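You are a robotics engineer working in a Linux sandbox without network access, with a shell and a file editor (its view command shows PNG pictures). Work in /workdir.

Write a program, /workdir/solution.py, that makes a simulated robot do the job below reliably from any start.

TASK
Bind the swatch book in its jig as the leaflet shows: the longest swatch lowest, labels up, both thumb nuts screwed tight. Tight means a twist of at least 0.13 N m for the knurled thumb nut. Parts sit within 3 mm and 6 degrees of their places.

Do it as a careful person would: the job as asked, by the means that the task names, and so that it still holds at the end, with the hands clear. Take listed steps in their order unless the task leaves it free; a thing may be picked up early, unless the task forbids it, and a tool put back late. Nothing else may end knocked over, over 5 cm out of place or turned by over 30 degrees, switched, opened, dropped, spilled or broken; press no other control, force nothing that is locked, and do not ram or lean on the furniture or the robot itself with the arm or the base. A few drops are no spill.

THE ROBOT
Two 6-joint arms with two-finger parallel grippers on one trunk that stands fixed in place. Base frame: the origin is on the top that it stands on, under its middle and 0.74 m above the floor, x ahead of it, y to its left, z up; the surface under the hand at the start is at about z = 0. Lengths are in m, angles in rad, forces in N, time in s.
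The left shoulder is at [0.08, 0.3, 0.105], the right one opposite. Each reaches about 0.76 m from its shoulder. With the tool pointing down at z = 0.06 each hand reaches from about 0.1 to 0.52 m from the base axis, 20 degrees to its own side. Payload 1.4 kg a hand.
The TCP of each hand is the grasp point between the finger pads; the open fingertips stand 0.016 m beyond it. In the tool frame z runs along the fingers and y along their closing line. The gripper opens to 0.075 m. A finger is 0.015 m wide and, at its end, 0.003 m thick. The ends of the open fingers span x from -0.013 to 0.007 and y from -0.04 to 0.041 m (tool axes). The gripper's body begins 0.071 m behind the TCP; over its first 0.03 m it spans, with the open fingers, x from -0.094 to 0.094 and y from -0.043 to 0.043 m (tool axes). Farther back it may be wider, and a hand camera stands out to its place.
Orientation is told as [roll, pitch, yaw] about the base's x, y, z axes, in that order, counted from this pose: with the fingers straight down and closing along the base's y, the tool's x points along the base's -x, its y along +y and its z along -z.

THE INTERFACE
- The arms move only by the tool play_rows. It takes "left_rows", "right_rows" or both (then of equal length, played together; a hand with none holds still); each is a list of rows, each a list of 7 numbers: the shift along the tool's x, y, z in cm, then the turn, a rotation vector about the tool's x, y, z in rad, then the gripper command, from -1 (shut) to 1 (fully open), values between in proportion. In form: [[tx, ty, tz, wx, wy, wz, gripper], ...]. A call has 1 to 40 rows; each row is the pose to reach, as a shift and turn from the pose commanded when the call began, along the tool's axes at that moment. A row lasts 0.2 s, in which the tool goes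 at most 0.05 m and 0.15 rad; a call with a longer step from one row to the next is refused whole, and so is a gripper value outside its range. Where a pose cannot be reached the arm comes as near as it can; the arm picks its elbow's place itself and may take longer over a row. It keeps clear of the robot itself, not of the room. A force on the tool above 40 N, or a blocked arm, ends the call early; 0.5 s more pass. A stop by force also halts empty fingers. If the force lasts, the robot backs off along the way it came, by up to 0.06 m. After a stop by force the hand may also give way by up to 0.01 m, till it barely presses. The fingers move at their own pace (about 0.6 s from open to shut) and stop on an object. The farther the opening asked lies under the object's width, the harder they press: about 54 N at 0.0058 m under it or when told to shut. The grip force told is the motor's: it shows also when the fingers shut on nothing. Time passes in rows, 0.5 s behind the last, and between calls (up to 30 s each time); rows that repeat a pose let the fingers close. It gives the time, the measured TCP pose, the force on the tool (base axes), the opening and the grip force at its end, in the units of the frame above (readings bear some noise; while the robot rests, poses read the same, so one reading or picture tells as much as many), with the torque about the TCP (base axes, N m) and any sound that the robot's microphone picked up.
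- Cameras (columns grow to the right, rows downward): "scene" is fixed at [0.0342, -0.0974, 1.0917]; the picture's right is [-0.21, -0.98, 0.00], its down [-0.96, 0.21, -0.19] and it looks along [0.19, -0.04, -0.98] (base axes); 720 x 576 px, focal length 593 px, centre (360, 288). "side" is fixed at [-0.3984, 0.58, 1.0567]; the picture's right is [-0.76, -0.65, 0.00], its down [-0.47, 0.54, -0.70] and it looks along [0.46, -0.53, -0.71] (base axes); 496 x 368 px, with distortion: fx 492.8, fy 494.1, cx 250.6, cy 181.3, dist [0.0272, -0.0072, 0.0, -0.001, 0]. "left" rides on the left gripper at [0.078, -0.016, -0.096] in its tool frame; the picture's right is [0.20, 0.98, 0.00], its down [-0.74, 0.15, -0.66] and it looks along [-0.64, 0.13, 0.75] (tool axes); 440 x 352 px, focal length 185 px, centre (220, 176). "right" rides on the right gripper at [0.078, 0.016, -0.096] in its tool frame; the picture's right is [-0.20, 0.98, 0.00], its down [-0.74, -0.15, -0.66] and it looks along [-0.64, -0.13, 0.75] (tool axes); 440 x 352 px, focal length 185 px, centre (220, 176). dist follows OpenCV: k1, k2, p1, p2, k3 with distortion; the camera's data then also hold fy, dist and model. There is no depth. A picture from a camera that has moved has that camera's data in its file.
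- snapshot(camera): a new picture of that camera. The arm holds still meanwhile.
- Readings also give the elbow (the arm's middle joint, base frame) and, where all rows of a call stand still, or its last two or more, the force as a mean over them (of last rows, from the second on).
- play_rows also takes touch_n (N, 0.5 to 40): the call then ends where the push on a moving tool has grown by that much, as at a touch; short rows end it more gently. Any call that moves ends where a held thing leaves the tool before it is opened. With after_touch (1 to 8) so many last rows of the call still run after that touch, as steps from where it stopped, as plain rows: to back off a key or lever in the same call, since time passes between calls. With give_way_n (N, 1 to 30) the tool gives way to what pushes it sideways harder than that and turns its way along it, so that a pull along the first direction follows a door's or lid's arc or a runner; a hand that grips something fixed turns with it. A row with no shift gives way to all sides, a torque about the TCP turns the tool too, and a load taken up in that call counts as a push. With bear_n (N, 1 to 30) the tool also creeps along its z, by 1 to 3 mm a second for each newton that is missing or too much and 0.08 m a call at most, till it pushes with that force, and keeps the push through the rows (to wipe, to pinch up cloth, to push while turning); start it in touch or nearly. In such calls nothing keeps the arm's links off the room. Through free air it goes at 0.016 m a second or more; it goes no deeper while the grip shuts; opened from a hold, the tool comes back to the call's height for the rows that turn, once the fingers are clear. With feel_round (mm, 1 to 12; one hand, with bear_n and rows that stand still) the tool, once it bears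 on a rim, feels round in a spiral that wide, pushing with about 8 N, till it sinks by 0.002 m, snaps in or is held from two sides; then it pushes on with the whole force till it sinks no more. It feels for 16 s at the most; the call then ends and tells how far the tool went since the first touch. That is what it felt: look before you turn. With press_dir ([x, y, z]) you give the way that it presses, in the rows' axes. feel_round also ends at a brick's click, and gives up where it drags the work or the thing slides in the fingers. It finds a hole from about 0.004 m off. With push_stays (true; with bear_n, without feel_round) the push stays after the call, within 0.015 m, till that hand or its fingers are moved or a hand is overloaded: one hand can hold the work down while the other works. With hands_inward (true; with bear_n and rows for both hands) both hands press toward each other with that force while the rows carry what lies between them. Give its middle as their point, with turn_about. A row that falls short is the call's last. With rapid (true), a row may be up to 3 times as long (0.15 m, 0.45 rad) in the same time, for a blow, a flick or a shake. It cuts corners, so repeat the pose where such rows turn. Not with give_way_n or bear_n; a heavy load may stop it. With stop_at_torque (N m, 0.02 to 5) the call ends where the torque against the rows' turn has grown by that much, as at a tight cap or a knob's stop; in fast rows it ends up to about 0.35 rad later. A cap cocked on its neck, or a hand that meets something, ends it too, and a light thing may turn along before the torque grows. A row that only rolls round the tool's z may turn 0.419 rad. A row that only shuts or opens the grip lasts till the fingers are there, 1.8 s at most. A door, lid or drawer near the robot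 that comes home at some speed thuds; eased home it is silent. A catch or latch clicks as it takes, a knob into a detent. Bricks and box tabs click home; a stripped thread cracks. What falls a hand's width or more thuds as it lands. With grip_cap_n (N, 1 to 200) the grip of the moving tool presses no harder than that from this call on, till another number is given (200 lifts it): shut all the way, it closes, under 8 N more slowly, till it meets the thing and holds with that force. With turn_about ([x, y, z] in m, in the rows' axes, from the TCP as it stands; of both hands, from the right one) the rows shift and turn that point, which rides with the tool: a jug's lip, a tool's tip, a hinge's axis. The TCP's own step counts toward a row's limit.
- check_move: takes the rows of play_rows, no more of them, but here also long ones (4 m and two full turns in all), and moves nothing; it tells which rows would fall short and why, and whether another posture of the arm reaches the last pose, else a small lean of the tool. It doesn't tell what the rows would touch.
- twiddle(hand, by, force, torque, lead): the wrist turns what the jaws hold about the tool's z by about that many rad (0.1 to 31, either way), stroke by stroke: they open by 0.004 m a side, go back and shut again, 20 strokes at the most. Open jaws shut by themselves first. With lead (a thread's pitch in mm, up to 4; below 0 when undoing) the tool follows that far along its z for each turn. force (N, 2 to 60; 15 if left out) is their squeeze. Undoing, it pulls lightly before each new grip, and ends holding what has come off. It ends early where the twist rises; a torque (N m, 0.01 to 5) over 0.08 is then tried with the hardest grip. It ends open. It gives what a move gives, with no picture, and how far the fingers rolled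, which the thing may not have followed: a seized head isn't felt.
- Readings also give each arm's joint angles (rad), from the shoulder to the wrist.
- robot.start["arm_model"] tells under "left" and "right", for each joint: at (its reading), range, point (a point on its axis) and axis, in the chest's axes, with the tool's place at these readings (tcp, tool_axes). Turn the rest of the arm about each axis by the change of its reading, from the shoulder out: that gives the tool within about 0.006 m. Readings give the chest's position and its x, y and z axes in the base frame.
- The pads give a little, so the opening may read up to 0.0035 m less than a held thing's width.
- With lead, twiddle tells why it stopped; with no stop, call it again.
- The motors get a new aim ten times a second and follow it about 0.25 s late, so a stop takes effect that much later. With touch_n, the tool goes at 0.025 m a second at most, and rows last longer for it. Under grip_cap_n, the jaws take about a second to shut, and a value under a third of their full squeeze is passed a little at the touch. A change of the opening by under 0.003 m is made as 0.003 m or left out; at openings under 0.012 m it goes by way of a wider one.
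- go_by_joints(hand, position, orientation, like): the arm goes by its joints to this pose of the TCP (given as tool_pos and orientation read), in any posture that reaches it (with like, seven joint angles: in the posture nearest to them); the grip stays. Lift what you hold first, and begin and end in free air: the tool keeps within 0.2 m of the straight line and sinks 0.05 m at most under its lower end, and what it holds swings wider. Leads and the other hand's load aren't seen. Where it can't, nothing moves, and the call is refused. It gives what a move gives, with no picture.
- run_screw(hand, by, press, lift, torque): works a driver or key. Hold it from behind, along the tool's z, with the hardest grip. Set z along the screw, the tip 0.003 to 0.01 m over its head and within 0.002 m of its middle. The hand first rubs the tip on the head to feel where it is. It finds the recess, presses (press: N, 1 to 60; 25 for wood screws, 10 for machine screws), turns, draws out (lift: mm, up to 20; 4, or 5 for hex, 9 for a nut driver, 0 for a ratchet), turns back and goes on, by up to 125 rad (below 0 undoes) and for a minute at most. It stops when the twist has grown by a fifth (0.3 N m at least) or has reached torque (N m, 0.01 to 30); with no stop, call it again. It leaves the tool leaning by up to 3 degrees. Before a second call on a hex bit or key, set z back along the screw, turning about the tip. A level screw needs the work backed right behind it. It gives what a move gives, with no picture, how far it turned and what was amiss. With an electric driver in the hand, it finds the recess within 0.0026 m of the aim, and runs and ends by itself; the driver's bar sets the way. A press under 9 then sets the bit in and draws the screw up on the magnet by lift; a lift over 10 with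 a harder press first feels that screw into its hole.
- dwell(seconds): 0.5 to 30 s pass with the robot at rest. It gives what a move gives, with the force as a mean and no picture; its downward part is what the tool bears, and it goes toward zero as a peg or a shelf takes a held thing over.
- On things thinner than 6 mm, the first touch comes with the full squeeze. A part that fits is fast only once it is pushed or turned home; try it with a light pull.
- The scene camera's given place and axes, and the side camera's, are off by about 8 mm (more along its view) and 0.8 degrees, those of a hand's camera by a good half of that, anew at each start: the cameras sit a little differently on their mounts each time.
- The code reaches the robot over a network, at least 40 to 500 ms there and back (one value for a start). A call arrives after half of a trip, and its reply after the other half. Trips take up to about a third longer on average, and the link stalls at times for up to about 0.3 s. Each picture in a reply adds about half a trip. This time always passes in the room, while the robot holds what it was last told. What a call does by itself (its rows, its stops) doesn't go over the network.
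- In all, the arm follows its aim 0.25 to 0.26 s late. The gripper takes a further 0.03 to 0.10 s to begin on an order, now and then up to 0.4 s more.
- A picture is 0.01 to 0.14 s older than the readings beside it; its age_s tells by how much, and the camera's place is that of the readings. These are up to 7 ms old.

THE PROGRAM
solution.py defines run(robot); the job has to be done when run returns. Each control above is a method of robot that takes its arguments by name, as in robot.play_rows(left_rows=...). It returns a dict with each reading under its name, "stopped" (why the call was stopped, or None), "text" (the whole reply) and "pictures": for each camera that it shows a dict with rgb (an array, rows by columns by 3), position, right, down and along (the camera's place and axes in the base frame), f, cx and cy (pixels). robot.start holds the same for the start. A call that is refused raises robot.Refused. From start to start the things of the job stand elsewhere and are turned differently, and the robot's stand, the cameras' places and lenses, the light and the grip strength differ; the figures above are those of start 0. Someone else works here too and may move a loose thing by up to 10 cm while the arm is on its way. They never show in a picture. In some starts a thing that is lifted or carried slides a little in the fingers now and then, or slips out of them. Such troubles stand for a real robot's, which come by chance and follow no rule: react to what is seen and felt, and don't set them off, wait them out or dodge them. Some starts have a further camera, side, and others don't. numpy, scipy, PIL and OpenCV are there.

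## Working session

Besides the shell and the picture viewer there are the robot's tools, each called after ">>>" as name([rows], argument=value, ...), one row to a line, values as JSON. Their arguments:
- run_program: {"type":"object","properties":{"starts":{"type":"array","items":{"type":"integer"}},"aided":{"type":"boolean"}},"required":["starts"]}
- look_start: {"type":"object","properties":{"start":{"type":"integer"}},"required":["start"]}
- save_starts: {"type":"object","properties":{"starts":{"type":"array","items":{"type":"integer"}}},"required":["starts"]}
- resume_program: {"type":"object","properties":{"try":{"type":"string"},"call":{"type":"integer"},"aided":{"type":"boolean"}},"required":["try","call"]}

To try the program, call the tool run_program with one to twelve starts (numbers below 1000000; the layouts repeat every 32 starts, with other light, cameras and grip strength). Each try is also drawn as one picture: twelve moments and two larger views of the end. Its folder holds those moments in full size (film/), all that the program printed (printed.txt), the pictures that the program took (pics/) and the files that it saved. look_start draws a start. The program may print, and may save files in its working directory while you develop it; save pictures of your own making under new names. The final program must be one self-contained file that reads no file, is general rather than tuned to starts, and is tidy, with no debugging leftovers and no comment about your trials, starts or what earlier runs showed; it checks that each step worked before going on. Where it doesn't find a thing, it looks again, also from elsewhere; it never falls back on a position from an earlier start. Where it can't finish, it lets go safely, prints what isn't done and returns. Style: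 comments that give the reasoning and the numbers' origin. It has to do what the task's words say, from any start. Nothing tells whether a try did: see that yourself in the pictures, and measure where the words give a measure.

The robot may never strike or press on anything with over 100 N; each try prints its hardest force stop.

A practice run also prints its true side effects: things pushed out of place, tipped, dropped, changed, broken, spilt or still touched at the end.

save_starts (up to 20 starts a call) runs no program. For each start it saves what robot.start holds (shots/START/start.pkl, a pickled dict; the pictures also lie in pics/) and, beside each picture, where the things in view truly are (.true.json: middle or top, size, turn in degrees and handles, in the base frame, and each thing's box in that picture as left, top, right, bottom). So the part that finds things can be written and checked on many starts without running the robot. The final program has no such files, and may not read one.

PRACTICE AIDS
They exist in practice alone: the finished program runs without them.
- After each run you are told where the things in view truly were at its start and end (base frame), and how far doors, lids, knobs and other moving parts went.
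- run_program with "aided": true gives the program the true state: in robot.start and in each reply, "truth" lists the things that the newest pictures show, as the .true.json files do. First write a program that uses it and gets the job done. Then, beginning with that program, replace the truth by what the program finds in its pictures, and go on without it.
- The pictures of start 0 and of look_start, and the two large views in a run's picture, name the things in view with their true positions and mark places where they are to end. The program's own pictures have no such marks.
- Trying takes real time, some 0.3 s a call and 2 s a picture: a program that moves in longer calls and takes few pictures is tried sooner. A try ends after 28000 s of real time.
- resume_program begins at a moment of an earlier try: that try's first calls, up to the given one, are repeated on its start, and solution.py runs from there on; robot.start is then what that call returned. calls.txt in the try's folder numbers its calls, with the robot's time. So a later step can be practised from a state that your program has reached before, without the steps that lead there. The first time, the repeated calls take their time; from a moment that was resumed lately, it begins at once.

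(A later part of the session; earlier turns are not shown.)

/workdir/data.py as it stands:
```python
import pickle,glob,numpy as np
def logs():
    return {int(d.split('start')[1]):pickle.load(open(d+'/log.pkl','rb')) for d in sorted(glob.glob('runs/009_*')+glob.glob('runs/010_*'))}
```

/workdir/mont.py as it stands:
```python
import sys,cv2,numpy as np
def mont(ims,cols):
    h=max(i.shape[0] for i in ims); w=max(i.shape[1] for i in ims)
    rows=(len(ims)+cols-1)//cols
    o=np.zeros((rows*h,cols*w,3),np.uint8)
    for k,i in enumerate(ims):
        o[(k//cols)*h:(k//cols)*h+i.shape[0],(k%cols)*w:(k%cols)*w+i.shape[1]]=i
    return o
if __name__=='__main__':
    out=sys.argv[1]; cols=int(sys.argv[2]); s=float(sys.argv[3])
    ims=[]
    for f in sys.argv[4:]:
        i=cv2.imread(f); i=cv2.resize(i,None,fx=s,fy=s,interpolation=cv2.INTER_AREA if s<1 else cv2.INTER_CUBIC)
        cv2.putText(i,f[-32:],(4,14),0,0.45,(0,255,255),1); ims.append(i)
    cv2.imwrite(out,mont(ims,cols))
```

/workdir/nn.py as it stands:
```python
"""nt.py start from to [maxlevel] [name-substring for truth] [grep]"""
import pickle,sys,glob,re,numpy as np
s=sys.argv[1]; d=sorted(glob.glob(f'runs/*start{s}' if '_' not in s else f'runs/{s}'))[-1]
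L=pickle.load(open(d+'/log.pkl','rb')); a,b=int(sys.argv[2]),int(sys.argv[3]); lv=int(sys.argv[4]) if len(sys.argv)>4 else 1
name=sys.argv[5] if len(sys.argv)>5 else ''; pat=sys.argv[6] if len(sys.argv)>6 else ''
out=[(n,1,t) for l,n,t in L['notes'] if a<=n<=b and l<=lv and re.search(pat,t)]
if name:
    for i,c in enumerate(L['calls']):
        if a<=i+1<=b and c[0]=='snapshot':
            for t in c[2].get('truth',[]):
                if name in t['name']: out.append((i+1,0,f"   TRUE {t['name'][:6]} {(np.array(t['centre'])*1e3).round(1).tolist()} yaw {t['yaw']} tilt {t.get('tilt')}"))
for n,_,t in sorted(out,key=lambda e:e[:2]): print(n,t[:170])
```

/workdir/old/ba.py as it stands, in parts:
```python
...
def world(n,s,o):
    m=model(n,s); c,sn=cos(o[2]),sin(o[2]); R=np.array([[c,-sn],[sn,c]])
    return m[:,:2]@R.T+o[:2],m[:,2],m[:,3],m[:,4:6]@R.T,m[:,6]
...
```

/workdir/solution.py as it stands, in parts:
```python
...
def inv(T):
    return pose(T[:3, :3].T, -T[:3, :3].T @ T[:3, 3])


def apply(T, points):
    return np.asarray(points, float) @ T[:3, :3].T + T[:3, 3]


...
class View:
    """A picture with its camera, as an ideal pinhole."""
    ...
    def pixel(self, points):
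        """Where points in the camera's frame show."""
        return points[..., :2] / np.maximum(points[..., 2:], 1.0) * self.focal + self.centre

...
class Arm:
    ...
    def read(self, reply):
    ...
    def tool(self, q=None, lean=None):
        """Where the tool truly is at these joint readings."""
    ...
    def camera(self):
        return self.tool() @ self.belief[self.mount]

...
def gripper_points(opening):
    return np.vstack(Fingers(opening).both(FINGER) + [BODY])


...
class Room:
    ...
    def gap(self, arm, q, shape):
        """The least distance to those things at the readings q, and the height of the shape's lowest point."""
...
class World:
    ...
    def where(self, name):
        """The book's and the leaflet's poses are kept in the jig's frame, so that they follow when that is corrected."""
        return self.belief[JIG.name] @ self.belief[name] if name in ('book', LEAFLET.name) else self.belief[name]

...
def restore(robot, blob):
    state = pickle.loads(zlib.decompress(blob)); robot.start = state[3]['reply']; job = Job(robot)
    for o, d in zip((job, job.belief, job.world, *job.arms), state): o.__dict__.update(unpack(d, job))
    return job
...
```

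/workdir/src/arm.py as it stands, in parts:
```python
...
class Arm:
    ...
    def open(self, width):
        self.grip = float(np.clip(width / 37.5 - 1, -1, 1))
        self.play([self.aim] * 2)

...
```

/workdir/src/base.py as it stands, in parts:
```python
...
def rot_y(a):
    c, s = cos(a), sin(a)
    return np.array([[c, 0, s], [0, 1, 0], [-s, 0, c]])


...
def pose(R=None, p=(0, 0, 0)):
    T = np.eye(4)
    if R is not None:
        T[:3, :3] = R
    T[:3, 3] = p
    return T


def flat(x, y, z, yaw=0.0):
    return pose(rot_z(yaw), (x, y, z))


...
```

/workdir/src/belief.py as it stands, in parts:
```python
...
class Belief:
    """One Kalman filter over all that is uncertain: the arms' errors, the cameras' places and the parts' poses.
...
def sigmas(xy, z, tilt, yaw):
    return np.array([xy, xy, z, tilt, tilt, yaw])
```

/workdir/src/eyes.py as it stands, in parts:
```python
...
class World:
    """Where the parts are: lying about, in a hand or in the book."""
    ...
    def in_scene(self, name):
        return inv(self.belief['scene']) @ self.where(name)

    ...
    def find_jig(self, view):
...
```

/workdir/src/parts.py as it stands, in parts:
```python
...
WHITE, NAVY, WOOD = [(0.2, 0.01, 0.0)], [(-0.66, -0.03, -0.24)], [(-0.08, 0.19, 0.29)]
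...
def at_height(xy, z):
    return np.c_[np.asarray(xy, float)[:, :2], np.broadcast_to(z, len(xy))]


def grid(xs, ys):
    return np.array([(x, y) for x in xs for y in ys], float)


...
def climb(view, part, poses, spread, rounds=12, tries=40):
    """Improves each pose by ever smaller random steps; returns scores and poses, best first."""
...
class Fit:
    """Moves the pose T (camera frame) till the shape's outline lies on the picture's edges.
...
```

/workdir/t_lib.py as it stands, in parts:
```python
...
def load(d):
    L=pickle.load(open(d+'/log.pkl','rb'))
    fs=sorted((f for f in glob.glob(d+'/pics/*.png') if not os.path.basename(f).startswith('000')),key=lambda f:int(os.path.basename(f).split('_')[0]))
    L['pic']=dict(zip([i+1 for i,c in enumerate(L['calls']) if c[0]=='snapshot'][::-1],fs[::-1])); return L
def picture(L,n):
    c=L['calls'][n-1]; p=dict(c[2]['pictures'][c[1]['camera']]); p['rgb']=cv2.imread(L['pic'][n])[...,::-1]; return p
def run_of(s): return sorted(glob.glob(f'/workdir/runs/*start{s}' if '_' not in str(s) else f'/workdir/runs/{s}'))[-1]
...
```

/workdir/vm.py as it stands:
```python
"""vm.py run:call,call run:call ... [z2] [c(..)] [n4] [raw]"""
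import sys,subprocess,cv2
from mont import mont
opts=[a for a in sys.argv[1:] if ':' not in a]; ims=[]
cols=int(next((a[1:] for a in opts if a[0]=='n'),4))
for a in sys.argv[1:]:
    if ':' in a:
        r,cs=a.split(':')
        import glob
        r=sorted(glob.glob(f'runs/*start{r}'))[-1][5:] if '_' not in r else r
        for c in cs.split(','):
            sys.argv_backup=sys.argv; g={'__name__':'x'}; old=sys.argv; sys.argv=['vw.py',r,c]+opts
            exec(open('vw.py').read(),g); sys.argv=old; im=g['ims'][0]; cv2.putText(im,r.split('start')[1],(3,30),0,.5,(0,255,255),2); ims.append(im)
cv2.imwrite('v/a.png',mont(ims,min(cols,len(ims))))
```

View /workdir/v/a.png

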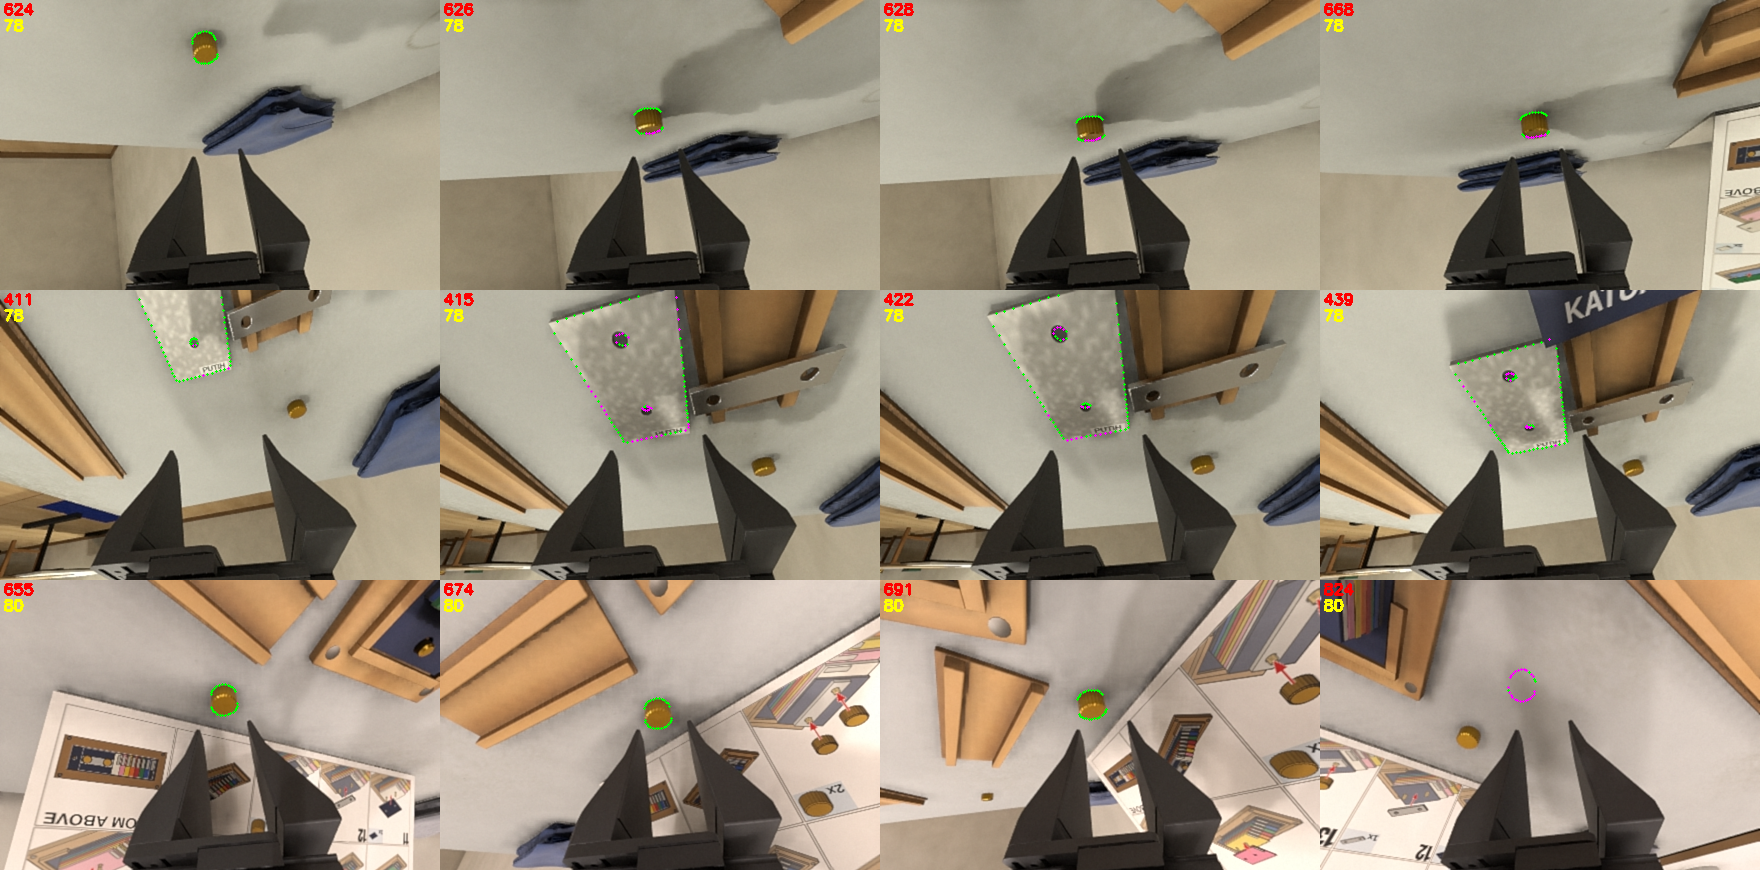

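```bash
cd /workdir && python vm.py 78:626,628 z7 "c(180,240,95,150)" n4 && cp v/a.png v/b.png && python vm.py 78:626,628 z7 "c(180,240,95,150)" n4 raw && python - <<'E'
import cv2,numpy as np
cv2.imwrite('v/a.png',np.hstack([cv2.imread('v/b.png'),cv2.imread('v/a.png')]))
E
grep -h "leaflet" runs/019_start80/notes.txt; python - <<'E'
import pickle,json,glob
L=pickle.load(open('/workdir/runs/019_start80/log.pkl','rb'))
for t in L['start']['truth']: print(t['name'],t['centre'],t.get('size'),t.get('yaw'),t.get('tilt'))
for i in range(654,660):
    c=L['calls'][i]
    if c[0]!='snapshot': print(i+1,c[2]['right_tool_pos'],c[2]['right_orientation'],c[2]['right_ft_force'],c[2]['right_wrist_torque'])
E
```

```text
1 11 jig 0.66 [303.9 -94.8 0.00] -0.00 leaflet [199.3 -6.2 13.8]
back board [0.404, 0.138, 0.025] [0.06, 0.202, 0.05] -17.0 0
black swatch card [0.201, -0.384, 0.014] [0.054, 0.172, 0.004] -80.0 0
blue swatch card [0.235, 0.127, 0.014] [0.054, 0.16, 0.004] -86.0 0
green swatch card [0.224, 0.296, 0.014] [0.054, 0.148, 0.004] -86.0 0
red swatch card [0.17, -0.217, 0.014] [0.054, 0.136, 0.004] -80.0 0
orange swatch card [0.229, 0.211, 0.014] [0.054, 0.124, 0.004] -86.0 0
yellow swatch card [0.216, -0.468, 0.014] [0.054, 0.112, 0.004] -80.0 0
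pink swatch card [0.24, 0.042, 0.014] [0.054, 0.1, 0.004] -86.0 0
white swatch card [0.361, -0.525, 0.012] [0.054, 0.088, 0.004] -106.0 14
header card [0.399, -0.209, 0.014] [0.056, 0.071, 0.003] -107.0 0
binding strip [0.376, -0.285, 0.014] [0.018, 0.068, 0.004] -107.0 0
knurled thumb nut [0.468, -0.195, 0.007] [0.02, 0.019, 0.013] 171.0 0
knurled thumb nut [0.35, -0.504, 0.007] [0.02, 0.019, 0.013] 41.0 0
ribbed rest [0.192, -0.34, 0.006] [0.33, 0.08, 0.012] -80.0 0
folded grey t-shirt [0.613, 0.36, 0.031] [0.189, 0.229, 0.021] -3.0 0
folded grey t-shirt [0.603, 0.362, 0.01] [0.189, 0.229, 0.021] -2.0 0
656 [0.4674, -0.19, 0.0502] [-0.021, -0.267, 0.464] [1.0, 0.2, -0.3] [-0.1, 0.06, -0.05]
658 [0.4642, -0.1906, 0.0299] [-0.011, -0.218, 0.463] [-5.1, -2.2, 3.1] [0.12, -0.38, -0.02]
659 [0.4643, -0.1907, 0.0291] [-0.011, -0.216, 0.463] [-7.8, -3.0, 6.0] [0.14, -0.7, -0.06]
660 [0.4666, -0.1901, 0.0408] [-0.012, -0.223, 0.463] [-0.4, -0.7, -3.3] [0.03, -0.15, 0.0]
```

View /workdir/v/a.png

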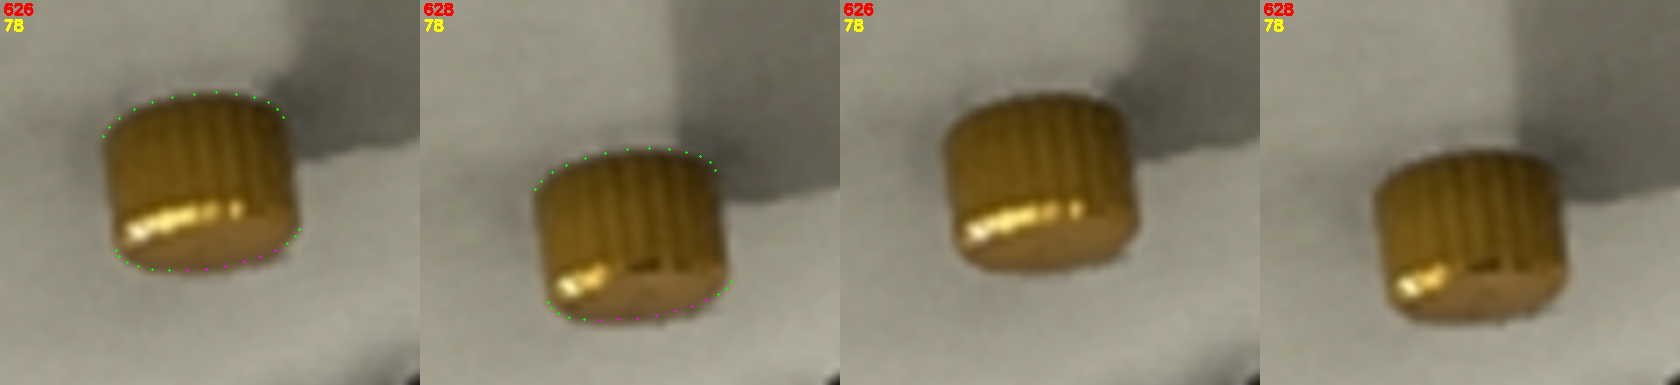

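```bash
cd /workdir && cat t_lib.py; cat > t_leaf.py <<'E'
import sys,pickle,zlib,numpy as np,cv2
import solution as S
from t_lib import *
from mont import mont
def job_at(L,key):
    class R: start=None; Refused=Exception
    return S.restore(R(),L['states'][key][1])
d=run_of(sys.argv[1]); L=load(d); job=job_at(L,eval(sys.argv[2])); ims=[]
for n in map(int,sys.argv[3:]):
    pic=picture(L,n); name=L['calls'][n-1][1]['camera']
    im=np.ascontiguousarray(pic['rgb'][...,::-1]); v=S.View(pic,[])
    if name=='scene': cam=job.belief['scene']
    else:
        arm=job.arms[name=='right']; k=n-2
        while L['calls'][k][0]=='snapshot': k-=1
        arm.read(L['calls'][k][2]); cam=arm.camera()
    sheet=job.world.where('leaflet')
    for x in (0,50,100,150,326):
        for y in np.arange(-210,211,5):
            X=S.apply(S.inv(cam)@sheet,[x,y,0])
            if X[2]>10: cv2.circle(im,tuple(v.pixel(X).round().astype(int)),1,(0,0,255),-1)
    ims.append(cv2.resize(im,(660,528)))
print(job.world.where('leaflet').round(3), job.belief['jig'][:3,3])
cv2.imwrite('v/a.png',mont(ims,3))
E
python t_leaf.py 80 11 646 651 655 674 691 824
```

```text
import pickle,sys,glob,re,os,numpy as np,cv2,build
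exec(build.source())
np.set_printoptions(precision=2,suppress=True,linewidth=200)
def load(d):
    L=pickle.load(open(d+'/log.pkl','rb'))
    fs=sorted((f for f in glob.glob(d+'/pics/*.png') if not os.path.basename(f).startswith('000')),key=lambda f:int(os.path.basename(f).split('_')[0]))
    L['pic']=dict(zip([i+1 for i,c in enumerate(L['calls']) if c[0]=='snapshot'][::-1],fs[::-1])); return L
def picture(L,n):
    c=L['calls'][n-1]; p=dict(c[2]['pictures'][c[1]['camera']]); p['rgb']=cv2.imread(L['pic'][n])[...,::-1]; return p
def run_of(s): return sorted(glob.glob(f'/workdir/runs/*start{s}' if '_' not in str(s) else f'/workdir/runs/{s}'))[-1]
def nums(t): return np.array([float(x) for x in re.findall(r'-?\d+\.?\d*',t)])
[[  0.58   0.02  -0.81 487.8 ]
 [ -0.05   1.    -0.01 -99.88]
 [  0.81   0.04   0.58  14.48]
 [  0.     0.     0.     1.  ]] [288.53 -93.78   0.58]
```

View /workdir/v/a.png

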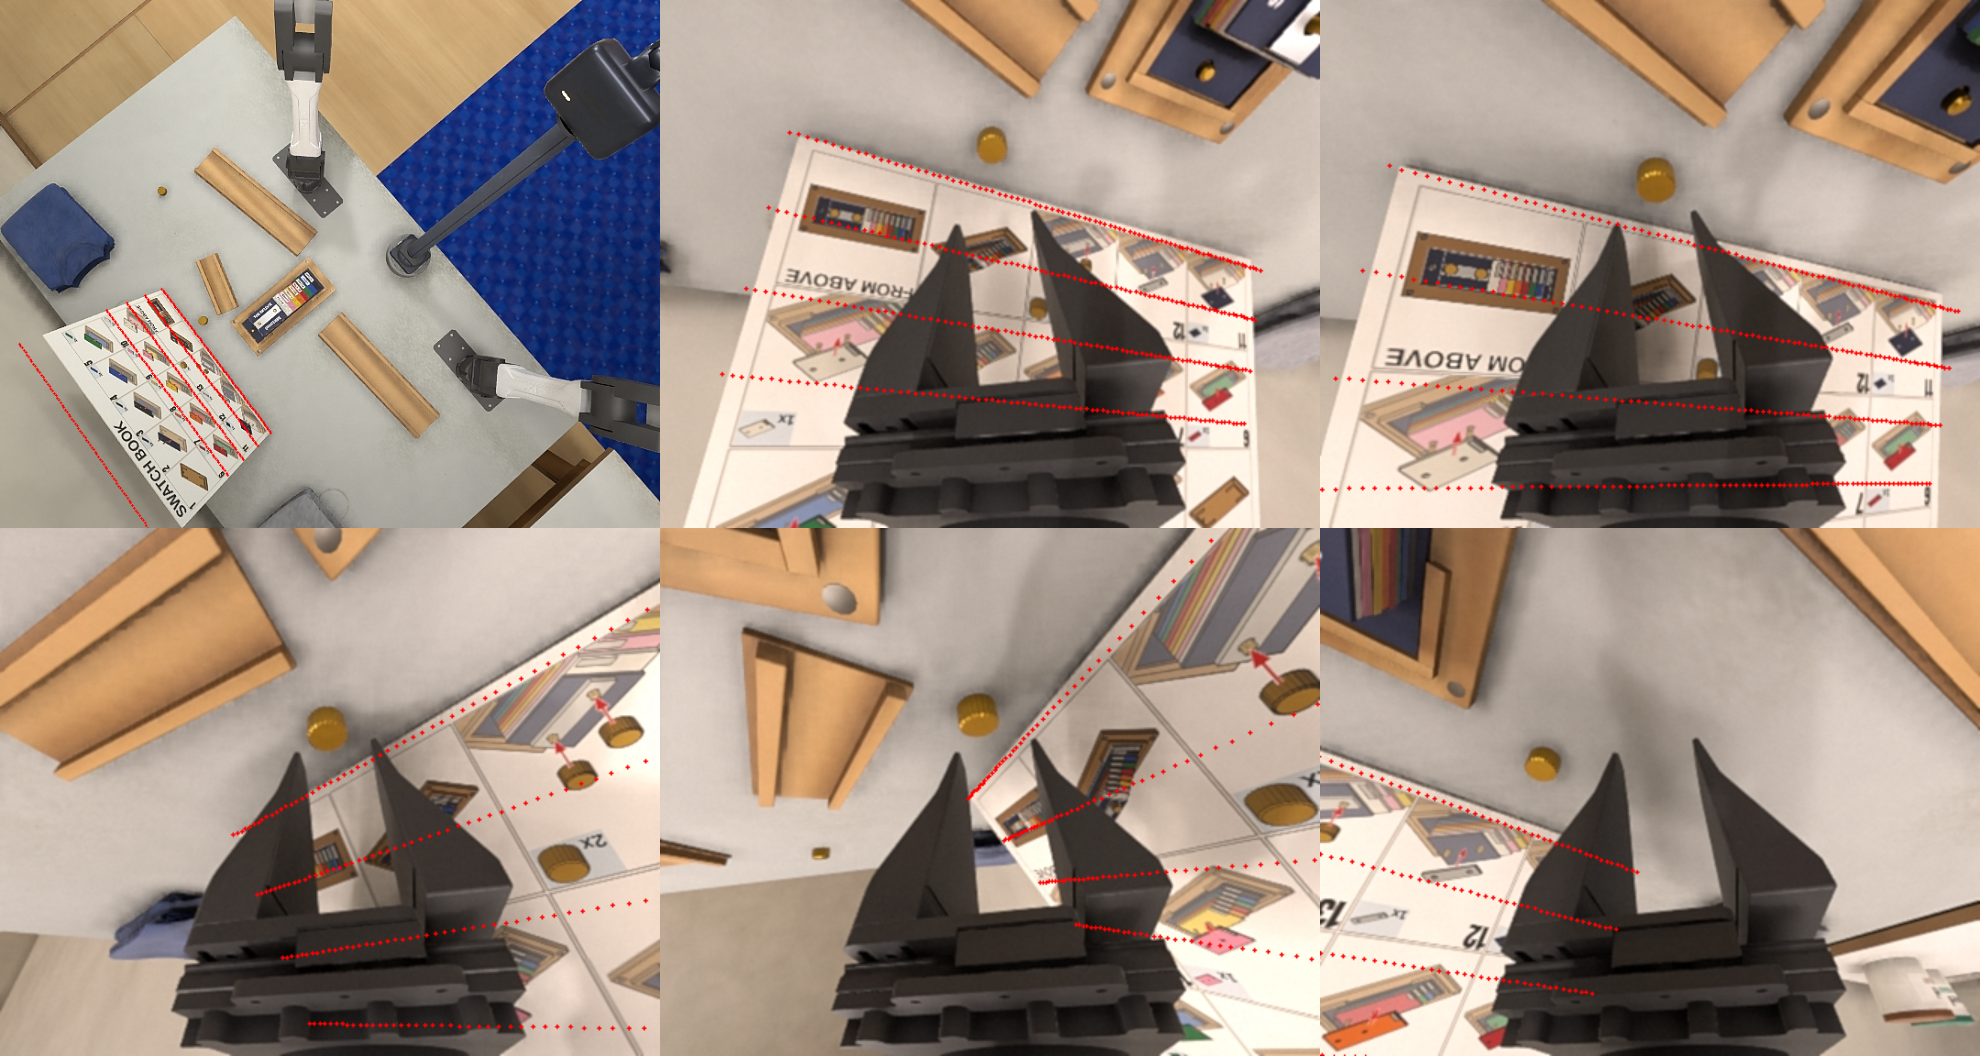

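```bash
cd /workdir && cat > t_touch.py <<'E'
import sys,pickle,zlib,numpy as np,cv2
from t_lib import *
import solution as S
class R: start=None; Refused=Exception
d=run_of(80); L=load(d); print(list(L['states']))
for key,n in (('t659',659),('t676',676),('t676',693)):
    job=S.restore(R(),L['states'][key][1]); arm=job.arms[1]
    arm.read(L['calls'][n-1][2]); T=arm.tool()
    P=S.apply(T,S.gripper_points(arm.opening)); sheet=job.world.where('leaflet')
    over=S.apply(S.inv(sheet),P)[:,2]
    print(n,T[:3,3],'pitch',np.degrees(np.arcsin(T[:2,2]@[np.cos(arm.q[0]),np.sin(arm.q[0])])),'q',arm.q,'nut',job.belief['first thumb nut'][:3,3])
    for k in np.argsort(over)[:4]: print('   ',S.gripper_points(arm.opening)[k],P[k],over[k])
    print('   tips',P[[0,3,13,16]].round(1).tolist(), 'gap',job.room.gap(arm,arm.q,S.gripper_points(arm.opening)))
    for i in range(n-3,n):
        c=L['calls'][i]
        if c[0]!='snapshot': print('     ',i+1,c[2]['right_joint angles'],c[2]['right_tool_pos'])
E
python t_touch.py; python nn.py 80 657 660 2; python nn.py 80 674 677 2
```

```text
[0, 't42', 1, 2, 3, 4, 5, 't369', 6, 7, 8, 9, 10, 11, 't659', 't676', 't753', 't802', 't824', 't874', 't919', 't1066']
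659 [ 454.1  -190.27   27.32] pitch 10.489090221521876 q [ 0.27  0.57 -0.12  0.9   0.03 -0.19] nut [ 455.46 -189.15   -0.1 ]
    [-94. -43. -71.] [ 543.86 -187.46  114.85] 13.749234200057742
    [ -6.1 -19.6  13.6] [ 471.34 -203.02   15.2 ] 14.795349672576833
    [ -6.1 -16.6  13.6] [ 469.83 -200.42   15.18] 15.981948799317308
    [-13.  -18.6   6. ] [ 475.45 -199.42   23.95] 16.51299379631655
   tips [[442.8, -177.8, 10.5], [453.2, -171.7, 15.0], [459.4, -206.5, 10.7], [469.8, -200.4, 15.2]] gap (np.float64(13.749234200057742), np.float64(10.477841658510073))
      658 [0.272, 0.571, 0.0, 1.452, 0.902, 1.539, -0.187] [0.4642, -0.1906, 0.0299]
      659 [0.272, 0.572, 0.0, 1.452, 0.901, 1.539, -0.187] [0.4643, -0.1907, 0.0291]
676 [ 455.2  -187.2    27.77] pitch 8.338501711312674 q [ 0.24  0.57 -0.12  0.94 -0.13  0.82] nut [ 455.46 -189.23   -0.09]
    [-94.  43. -71.] [ 544.5  -190.49  115.75] 13.751786678317785
    [-6.1 19.4 13.6] [ 472.37 -174.5    15.84] 14.006478749417283
    [-6.1 16.4 13.6] [ 470.87 -177.1    15.8 ] 15.223136379320238
    [-13.   18.4   6. ] [ 476.44 -178.15   24.58] 15.823544797027523
   tips [[460.5, -171.0, 11.3], [470.9, -177.1, 15.8], [444.1, -199.4, 10.8], [454.5, -205.5, 15.3]] gap (np.float64(13.751786678317785), np.float64(10.777193945858844))
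      675 [0.243, 0.571, 0.0, 1.45, 0.941, 1.705, 0.822] [0.4687, -0.1888, 0.0303]
      676 [0.244, 0.572, 0.0, 1.45, 0.939, 1.705, 0.822] [0.4687, -0.1885, 0.0296]
693 [ 453.86 -185.29   18.58] pitch 3.824006747726524 q [ 0.38  0.54 -0.02  0.93 -0.53  1.47] nut [ 455.46 -189.23   -0.09]
    [-6.1 19.6 13.6] [ 476.83 -186.01    9.76] 6.94598942449835
    [ 6.6 19.6 14.4] [ 471.53 -176.81    2.75] 7.081675393500063
    [ 0.  18.1 14.7] [ 473.16 -182.65    5.78] 7.5770407603201875
    [ 6.6 16.6 15.8] [ 469.27 -178.91    1.54] 8.23549785689761
   tips [[469.3, -178.9, 1.5], [474.2, -187.5, 9.8], [440.5, -195.4, 1.6], [445.4, -204.0, 9.9]] gap (np.float64(6.94598942449835), np.float64(1.5444066699223775))
      692 [0.382, 0.534, 0.0, 1.555, 0.93, 2.101, 1.475] [0.4689, -0.1857, 0.0251]
      693 [0.38, 0.538, 0.0, 1.555, 0.93, 2.101, 1.473] [0.4685, -0.1859, 0.0235]
657   find first thumb nut score 0.85 0.83 agree 1.00 1.00 off [0.56 0.03 0.30 -0.00 -0.00 -0.01]
657   trim [-0.32 -0.45] h 26.5
658    go [0.00 65.6 0.00 0.00 0.00 0.00] miss [0.78 -17.2 3.1 -2.6 -0.04 -0.18] lead [3.2 23.9 -6.1 -0.21 5.5 -3.3]
659    go [0.00 37.4 0.00 0.00 0.00 0.00] miss [-0.18 -35.7 0.28 -0.97 -0.14 -0.08] lead [3.2 23.9 -6.1 -0.21 5.5 -3.3]
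659   down, short 6.7
659 TROUBLE the fingers meet something beside the first thumb nut
660    go [0.00 -9.3 -33.8 43.1 -0.00 -0.00] miss [-0.35 3.9 -4.6 -5.4 0.28 0.03] lead [3.2 -25.7 -25.4 18.2 5.5 -3.3]
674   find first thumb nut score 0.85 0.83 agree 1.00 1.00 off [-0.45 0.28 0.36 0.01 -0.01 -0.01]
674   trim [-0.07 0.57] h 18.0
675    go [0.00 44.1 0.00 0.00 0.00 0.00] miss [-1.26 -19.4 0.85 -0.97 0.46 -1.49] lead [0.99 21.3 -14.4 2.7 -9.4 0.75]
676    go [0.00 38.9 0.00 0.00 0.00 0.00] miss [0.87 -37.5 0.55 -1.62 -0.22 -0.29] lead [0.99 21.3 -14.4 2.7 -9.4 0.75]
676   down, short 7.2
676 TROUBLE the fingers meet something beside the first thumb nut
677    go [-0.00 -9.2 -34.0 43.2 0.00 -0.00] miss [-1.04 1.54 5.7 -14.0 0.14 -0.03] lead [0.99 -22.7 -33.3 20.0 -9.4 0.75]
```

```bash
cd /workdir && cat t_one.py; cat > t_leaf2.py <<'E'
from t_lib import *
from mont import mont
ims=[]
class Sheet(Part):
    def __init__(s,l,w):
        super().__init__('leaflet',0,l,w,0.5,WHITE); s.bores,s.spots=[],np.zeros((0,2)); s.face=s.rim[:,:2]-4*s.rim[:,2:]
for d in sorted(glob.glob('runs/019_*')):
    L=load(d); n=next(i+1 for i,c in enumerate(L['calls']) if c[0]=='snapshot' and c[1]['camera']=='scene')
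    v=View(picture(L,n),[]); w=World(Belief()); w.find_jig(v); J=w.in_scene('jig')
    sh=Sheet(297,420)
    starts=[J@flat(x,y,3,yaw)@pose(rot_y(-lean)) for x,y in grid(range(150,230,15),range(-80,81,20)) for yaw in (-0.08,0,0.08) for lean in (1.0,1.15)]
    s,T=climb(v,sh,np.array(starts),np.array([6,6,6,0.03,0.05,0.03]),tries=20)
    f=Fit(v,sh,T[0],T[0],np.diag(sigmas(30,30,0.2,0.2)**2),(6,4,3,2,1.5))
    U=inv(J)@f.T
    print(d[-2:],round(s[0],2),round(f.agree,2),U[:3,3],'lean',np.degrees(np.arcsin(U[2,0])).round(1),'roll',np.degrees(U[2,1]).round(1),'yaw',np.degrees(-U[0,1]).round(1),'old',w.belief['leaflet'][:3,3],'jig',w.belief['jig'][:3,3])
    im=np.ascontiguousarray(v.rgb[...,::-1]).astype(np.uint8)
    for p in v.pixel(apply(f.T,at_height(sh.rim,0))): cv2.circle(im,tuple(p.round().astype(int)),1,(0,0,255),-1)
    ims.append(cv2.resize(im,(480,384),interpolation=cv2.INTER_AREA))
cv2.imwrite('v/a.png',mont(ims,4))
E
python t_leaf2.py
```

```text
from data import *
import sys,time,build,os
exec(build.source())
np.set_printoptions(precision=2,suppress=True,linewidth=200)
L=logs()
class R:
    Refused=Exception
    def __init__(s,start): s.start=start
def setup(s):
    e=L[s]['log'][0]; J=Job(R(next(x for x in L[s]['log'] if x['tag']=='grip')['read'])); w=J.world; v=View(e['pic'],[])
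    w.find_jig(v)
    for hull in robot_hulls(J.arms): v.hide(inv(J.belief['scene']), hull)
    for p in SEARCH_ORDER: w.find_in_scene(v,p,False,0.85)
    J.table=Table(v,J.belief['scene']); return J,v
if __name__=='__main__':
    from mont import mont
    ims=[]
    for s in L:
        NOTES.clear(); J,v=setup(s); w=J.world
        print(s,'missing',[p.name for p in SEARCH_ORDER if p not in w.lying],'look-alikes',[p.name[:6] for p,_ in w.misses],[t[6:] for _,_,t in NOTES if t.startswith(('scene bind','scene white'))],flush=True)
        im=v.rgb[...,::-1].astype(np.uint8).copy(); im[v.hidden>0,2]=255
        for p in w.lying: cv2.polylines(im,[v.pixel(apply(w.in_scene(p.name),at_height(p.rim,p.thick))).astype(np.int32)],True,(0,255,0),1)
        cv2.putText(im,str(s),(3,24),0,.9,(0,0,255),2); ims.append(im)
    cv2.imwrite('v/a.png',mont([ims[list(L).index(s)] for s in (46,48,58,62,55,50)],3))
64 0.88 0.99 [175.14  -5.23   6.79] lean 58.5 roll 0.0 yaw -2.8 old [173.5   -5.16   9.46] jig [292.96 -96.42   0.  ]
65 0.76 0.99 [201.4  44.4   7.9] lean 58.5 roll 0.4 yaw 1.1 old [193.38  41.57  20.38] jig [292.92 -41.78   0.  ]
66 0.87 1.0 [211.26  27.78   6.14] lean 58.8 roll 0.1 yaw -1.2 old [209.93  28.     7.84] jig [298.75 209.77  -0.  ]
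67 0.88 0.99 [171.04  16.85   1.28] lean 59.6 roll -0.6 yaw 3.0 old [165.35  17.31  12.29] jig [315.64 190.41   0.  ]
68 0.87 0.97 [203.54  12.22  -8.72] lean 60.0 roll -0.8 yaw -0.8 old [195.02  12.78   4.63] jig [302.56 -19.41  -0.  ]
69 0.88 1.0 [209.16  27.07  -0.21] lean 59.5 roll -0.8 yaw -0.1 old [206.1   27.2    5.77] jig [323.25 -10.57   0.  ]
74 0.81 0.96 [181.24  76.15  -4.01] lean 58.0 roll 0.3 yaw -1.6 old [179.58  75.89  -1.71] jig [279.88  99.49   0.  ]
75 0.86 0.98 [165.76  48.57 -15.7 ] lean 59.3 roll -0.5 yaw 1.3 old [161.49  43.81   7.38] jig [292.2  -11.98   0.  ]
78 0.87 0.97 [204.07  -0.01  -7.6 ] lean 58.9 roll -0.9 yaw -0.3 old [196.14   0.15   4.03] jig [ 356.   -158.94    0.  ]
80 0.87 0.94 [207.11  -7.9   -8.48] lean 59.3 roll -0.6 yaw -2.1 old [199.27  -6.17  13.82] jig [303.95 -94.81   0.  ]
87 0.87 0.99 [196.42  -9.86   7.37] lean 58.8 roll -0.0 yaw 0.7 old [193.15 -10.04  12.69] jig [304.32  -4.07   0.  ]
90 0.87 0.94 [205.66 -13.72 -12.44] lean 60.6 roll 0.0 yaw -1.1 old [195.72 -12.87   4.17] jig [320.31   1.74   0.  ]
```

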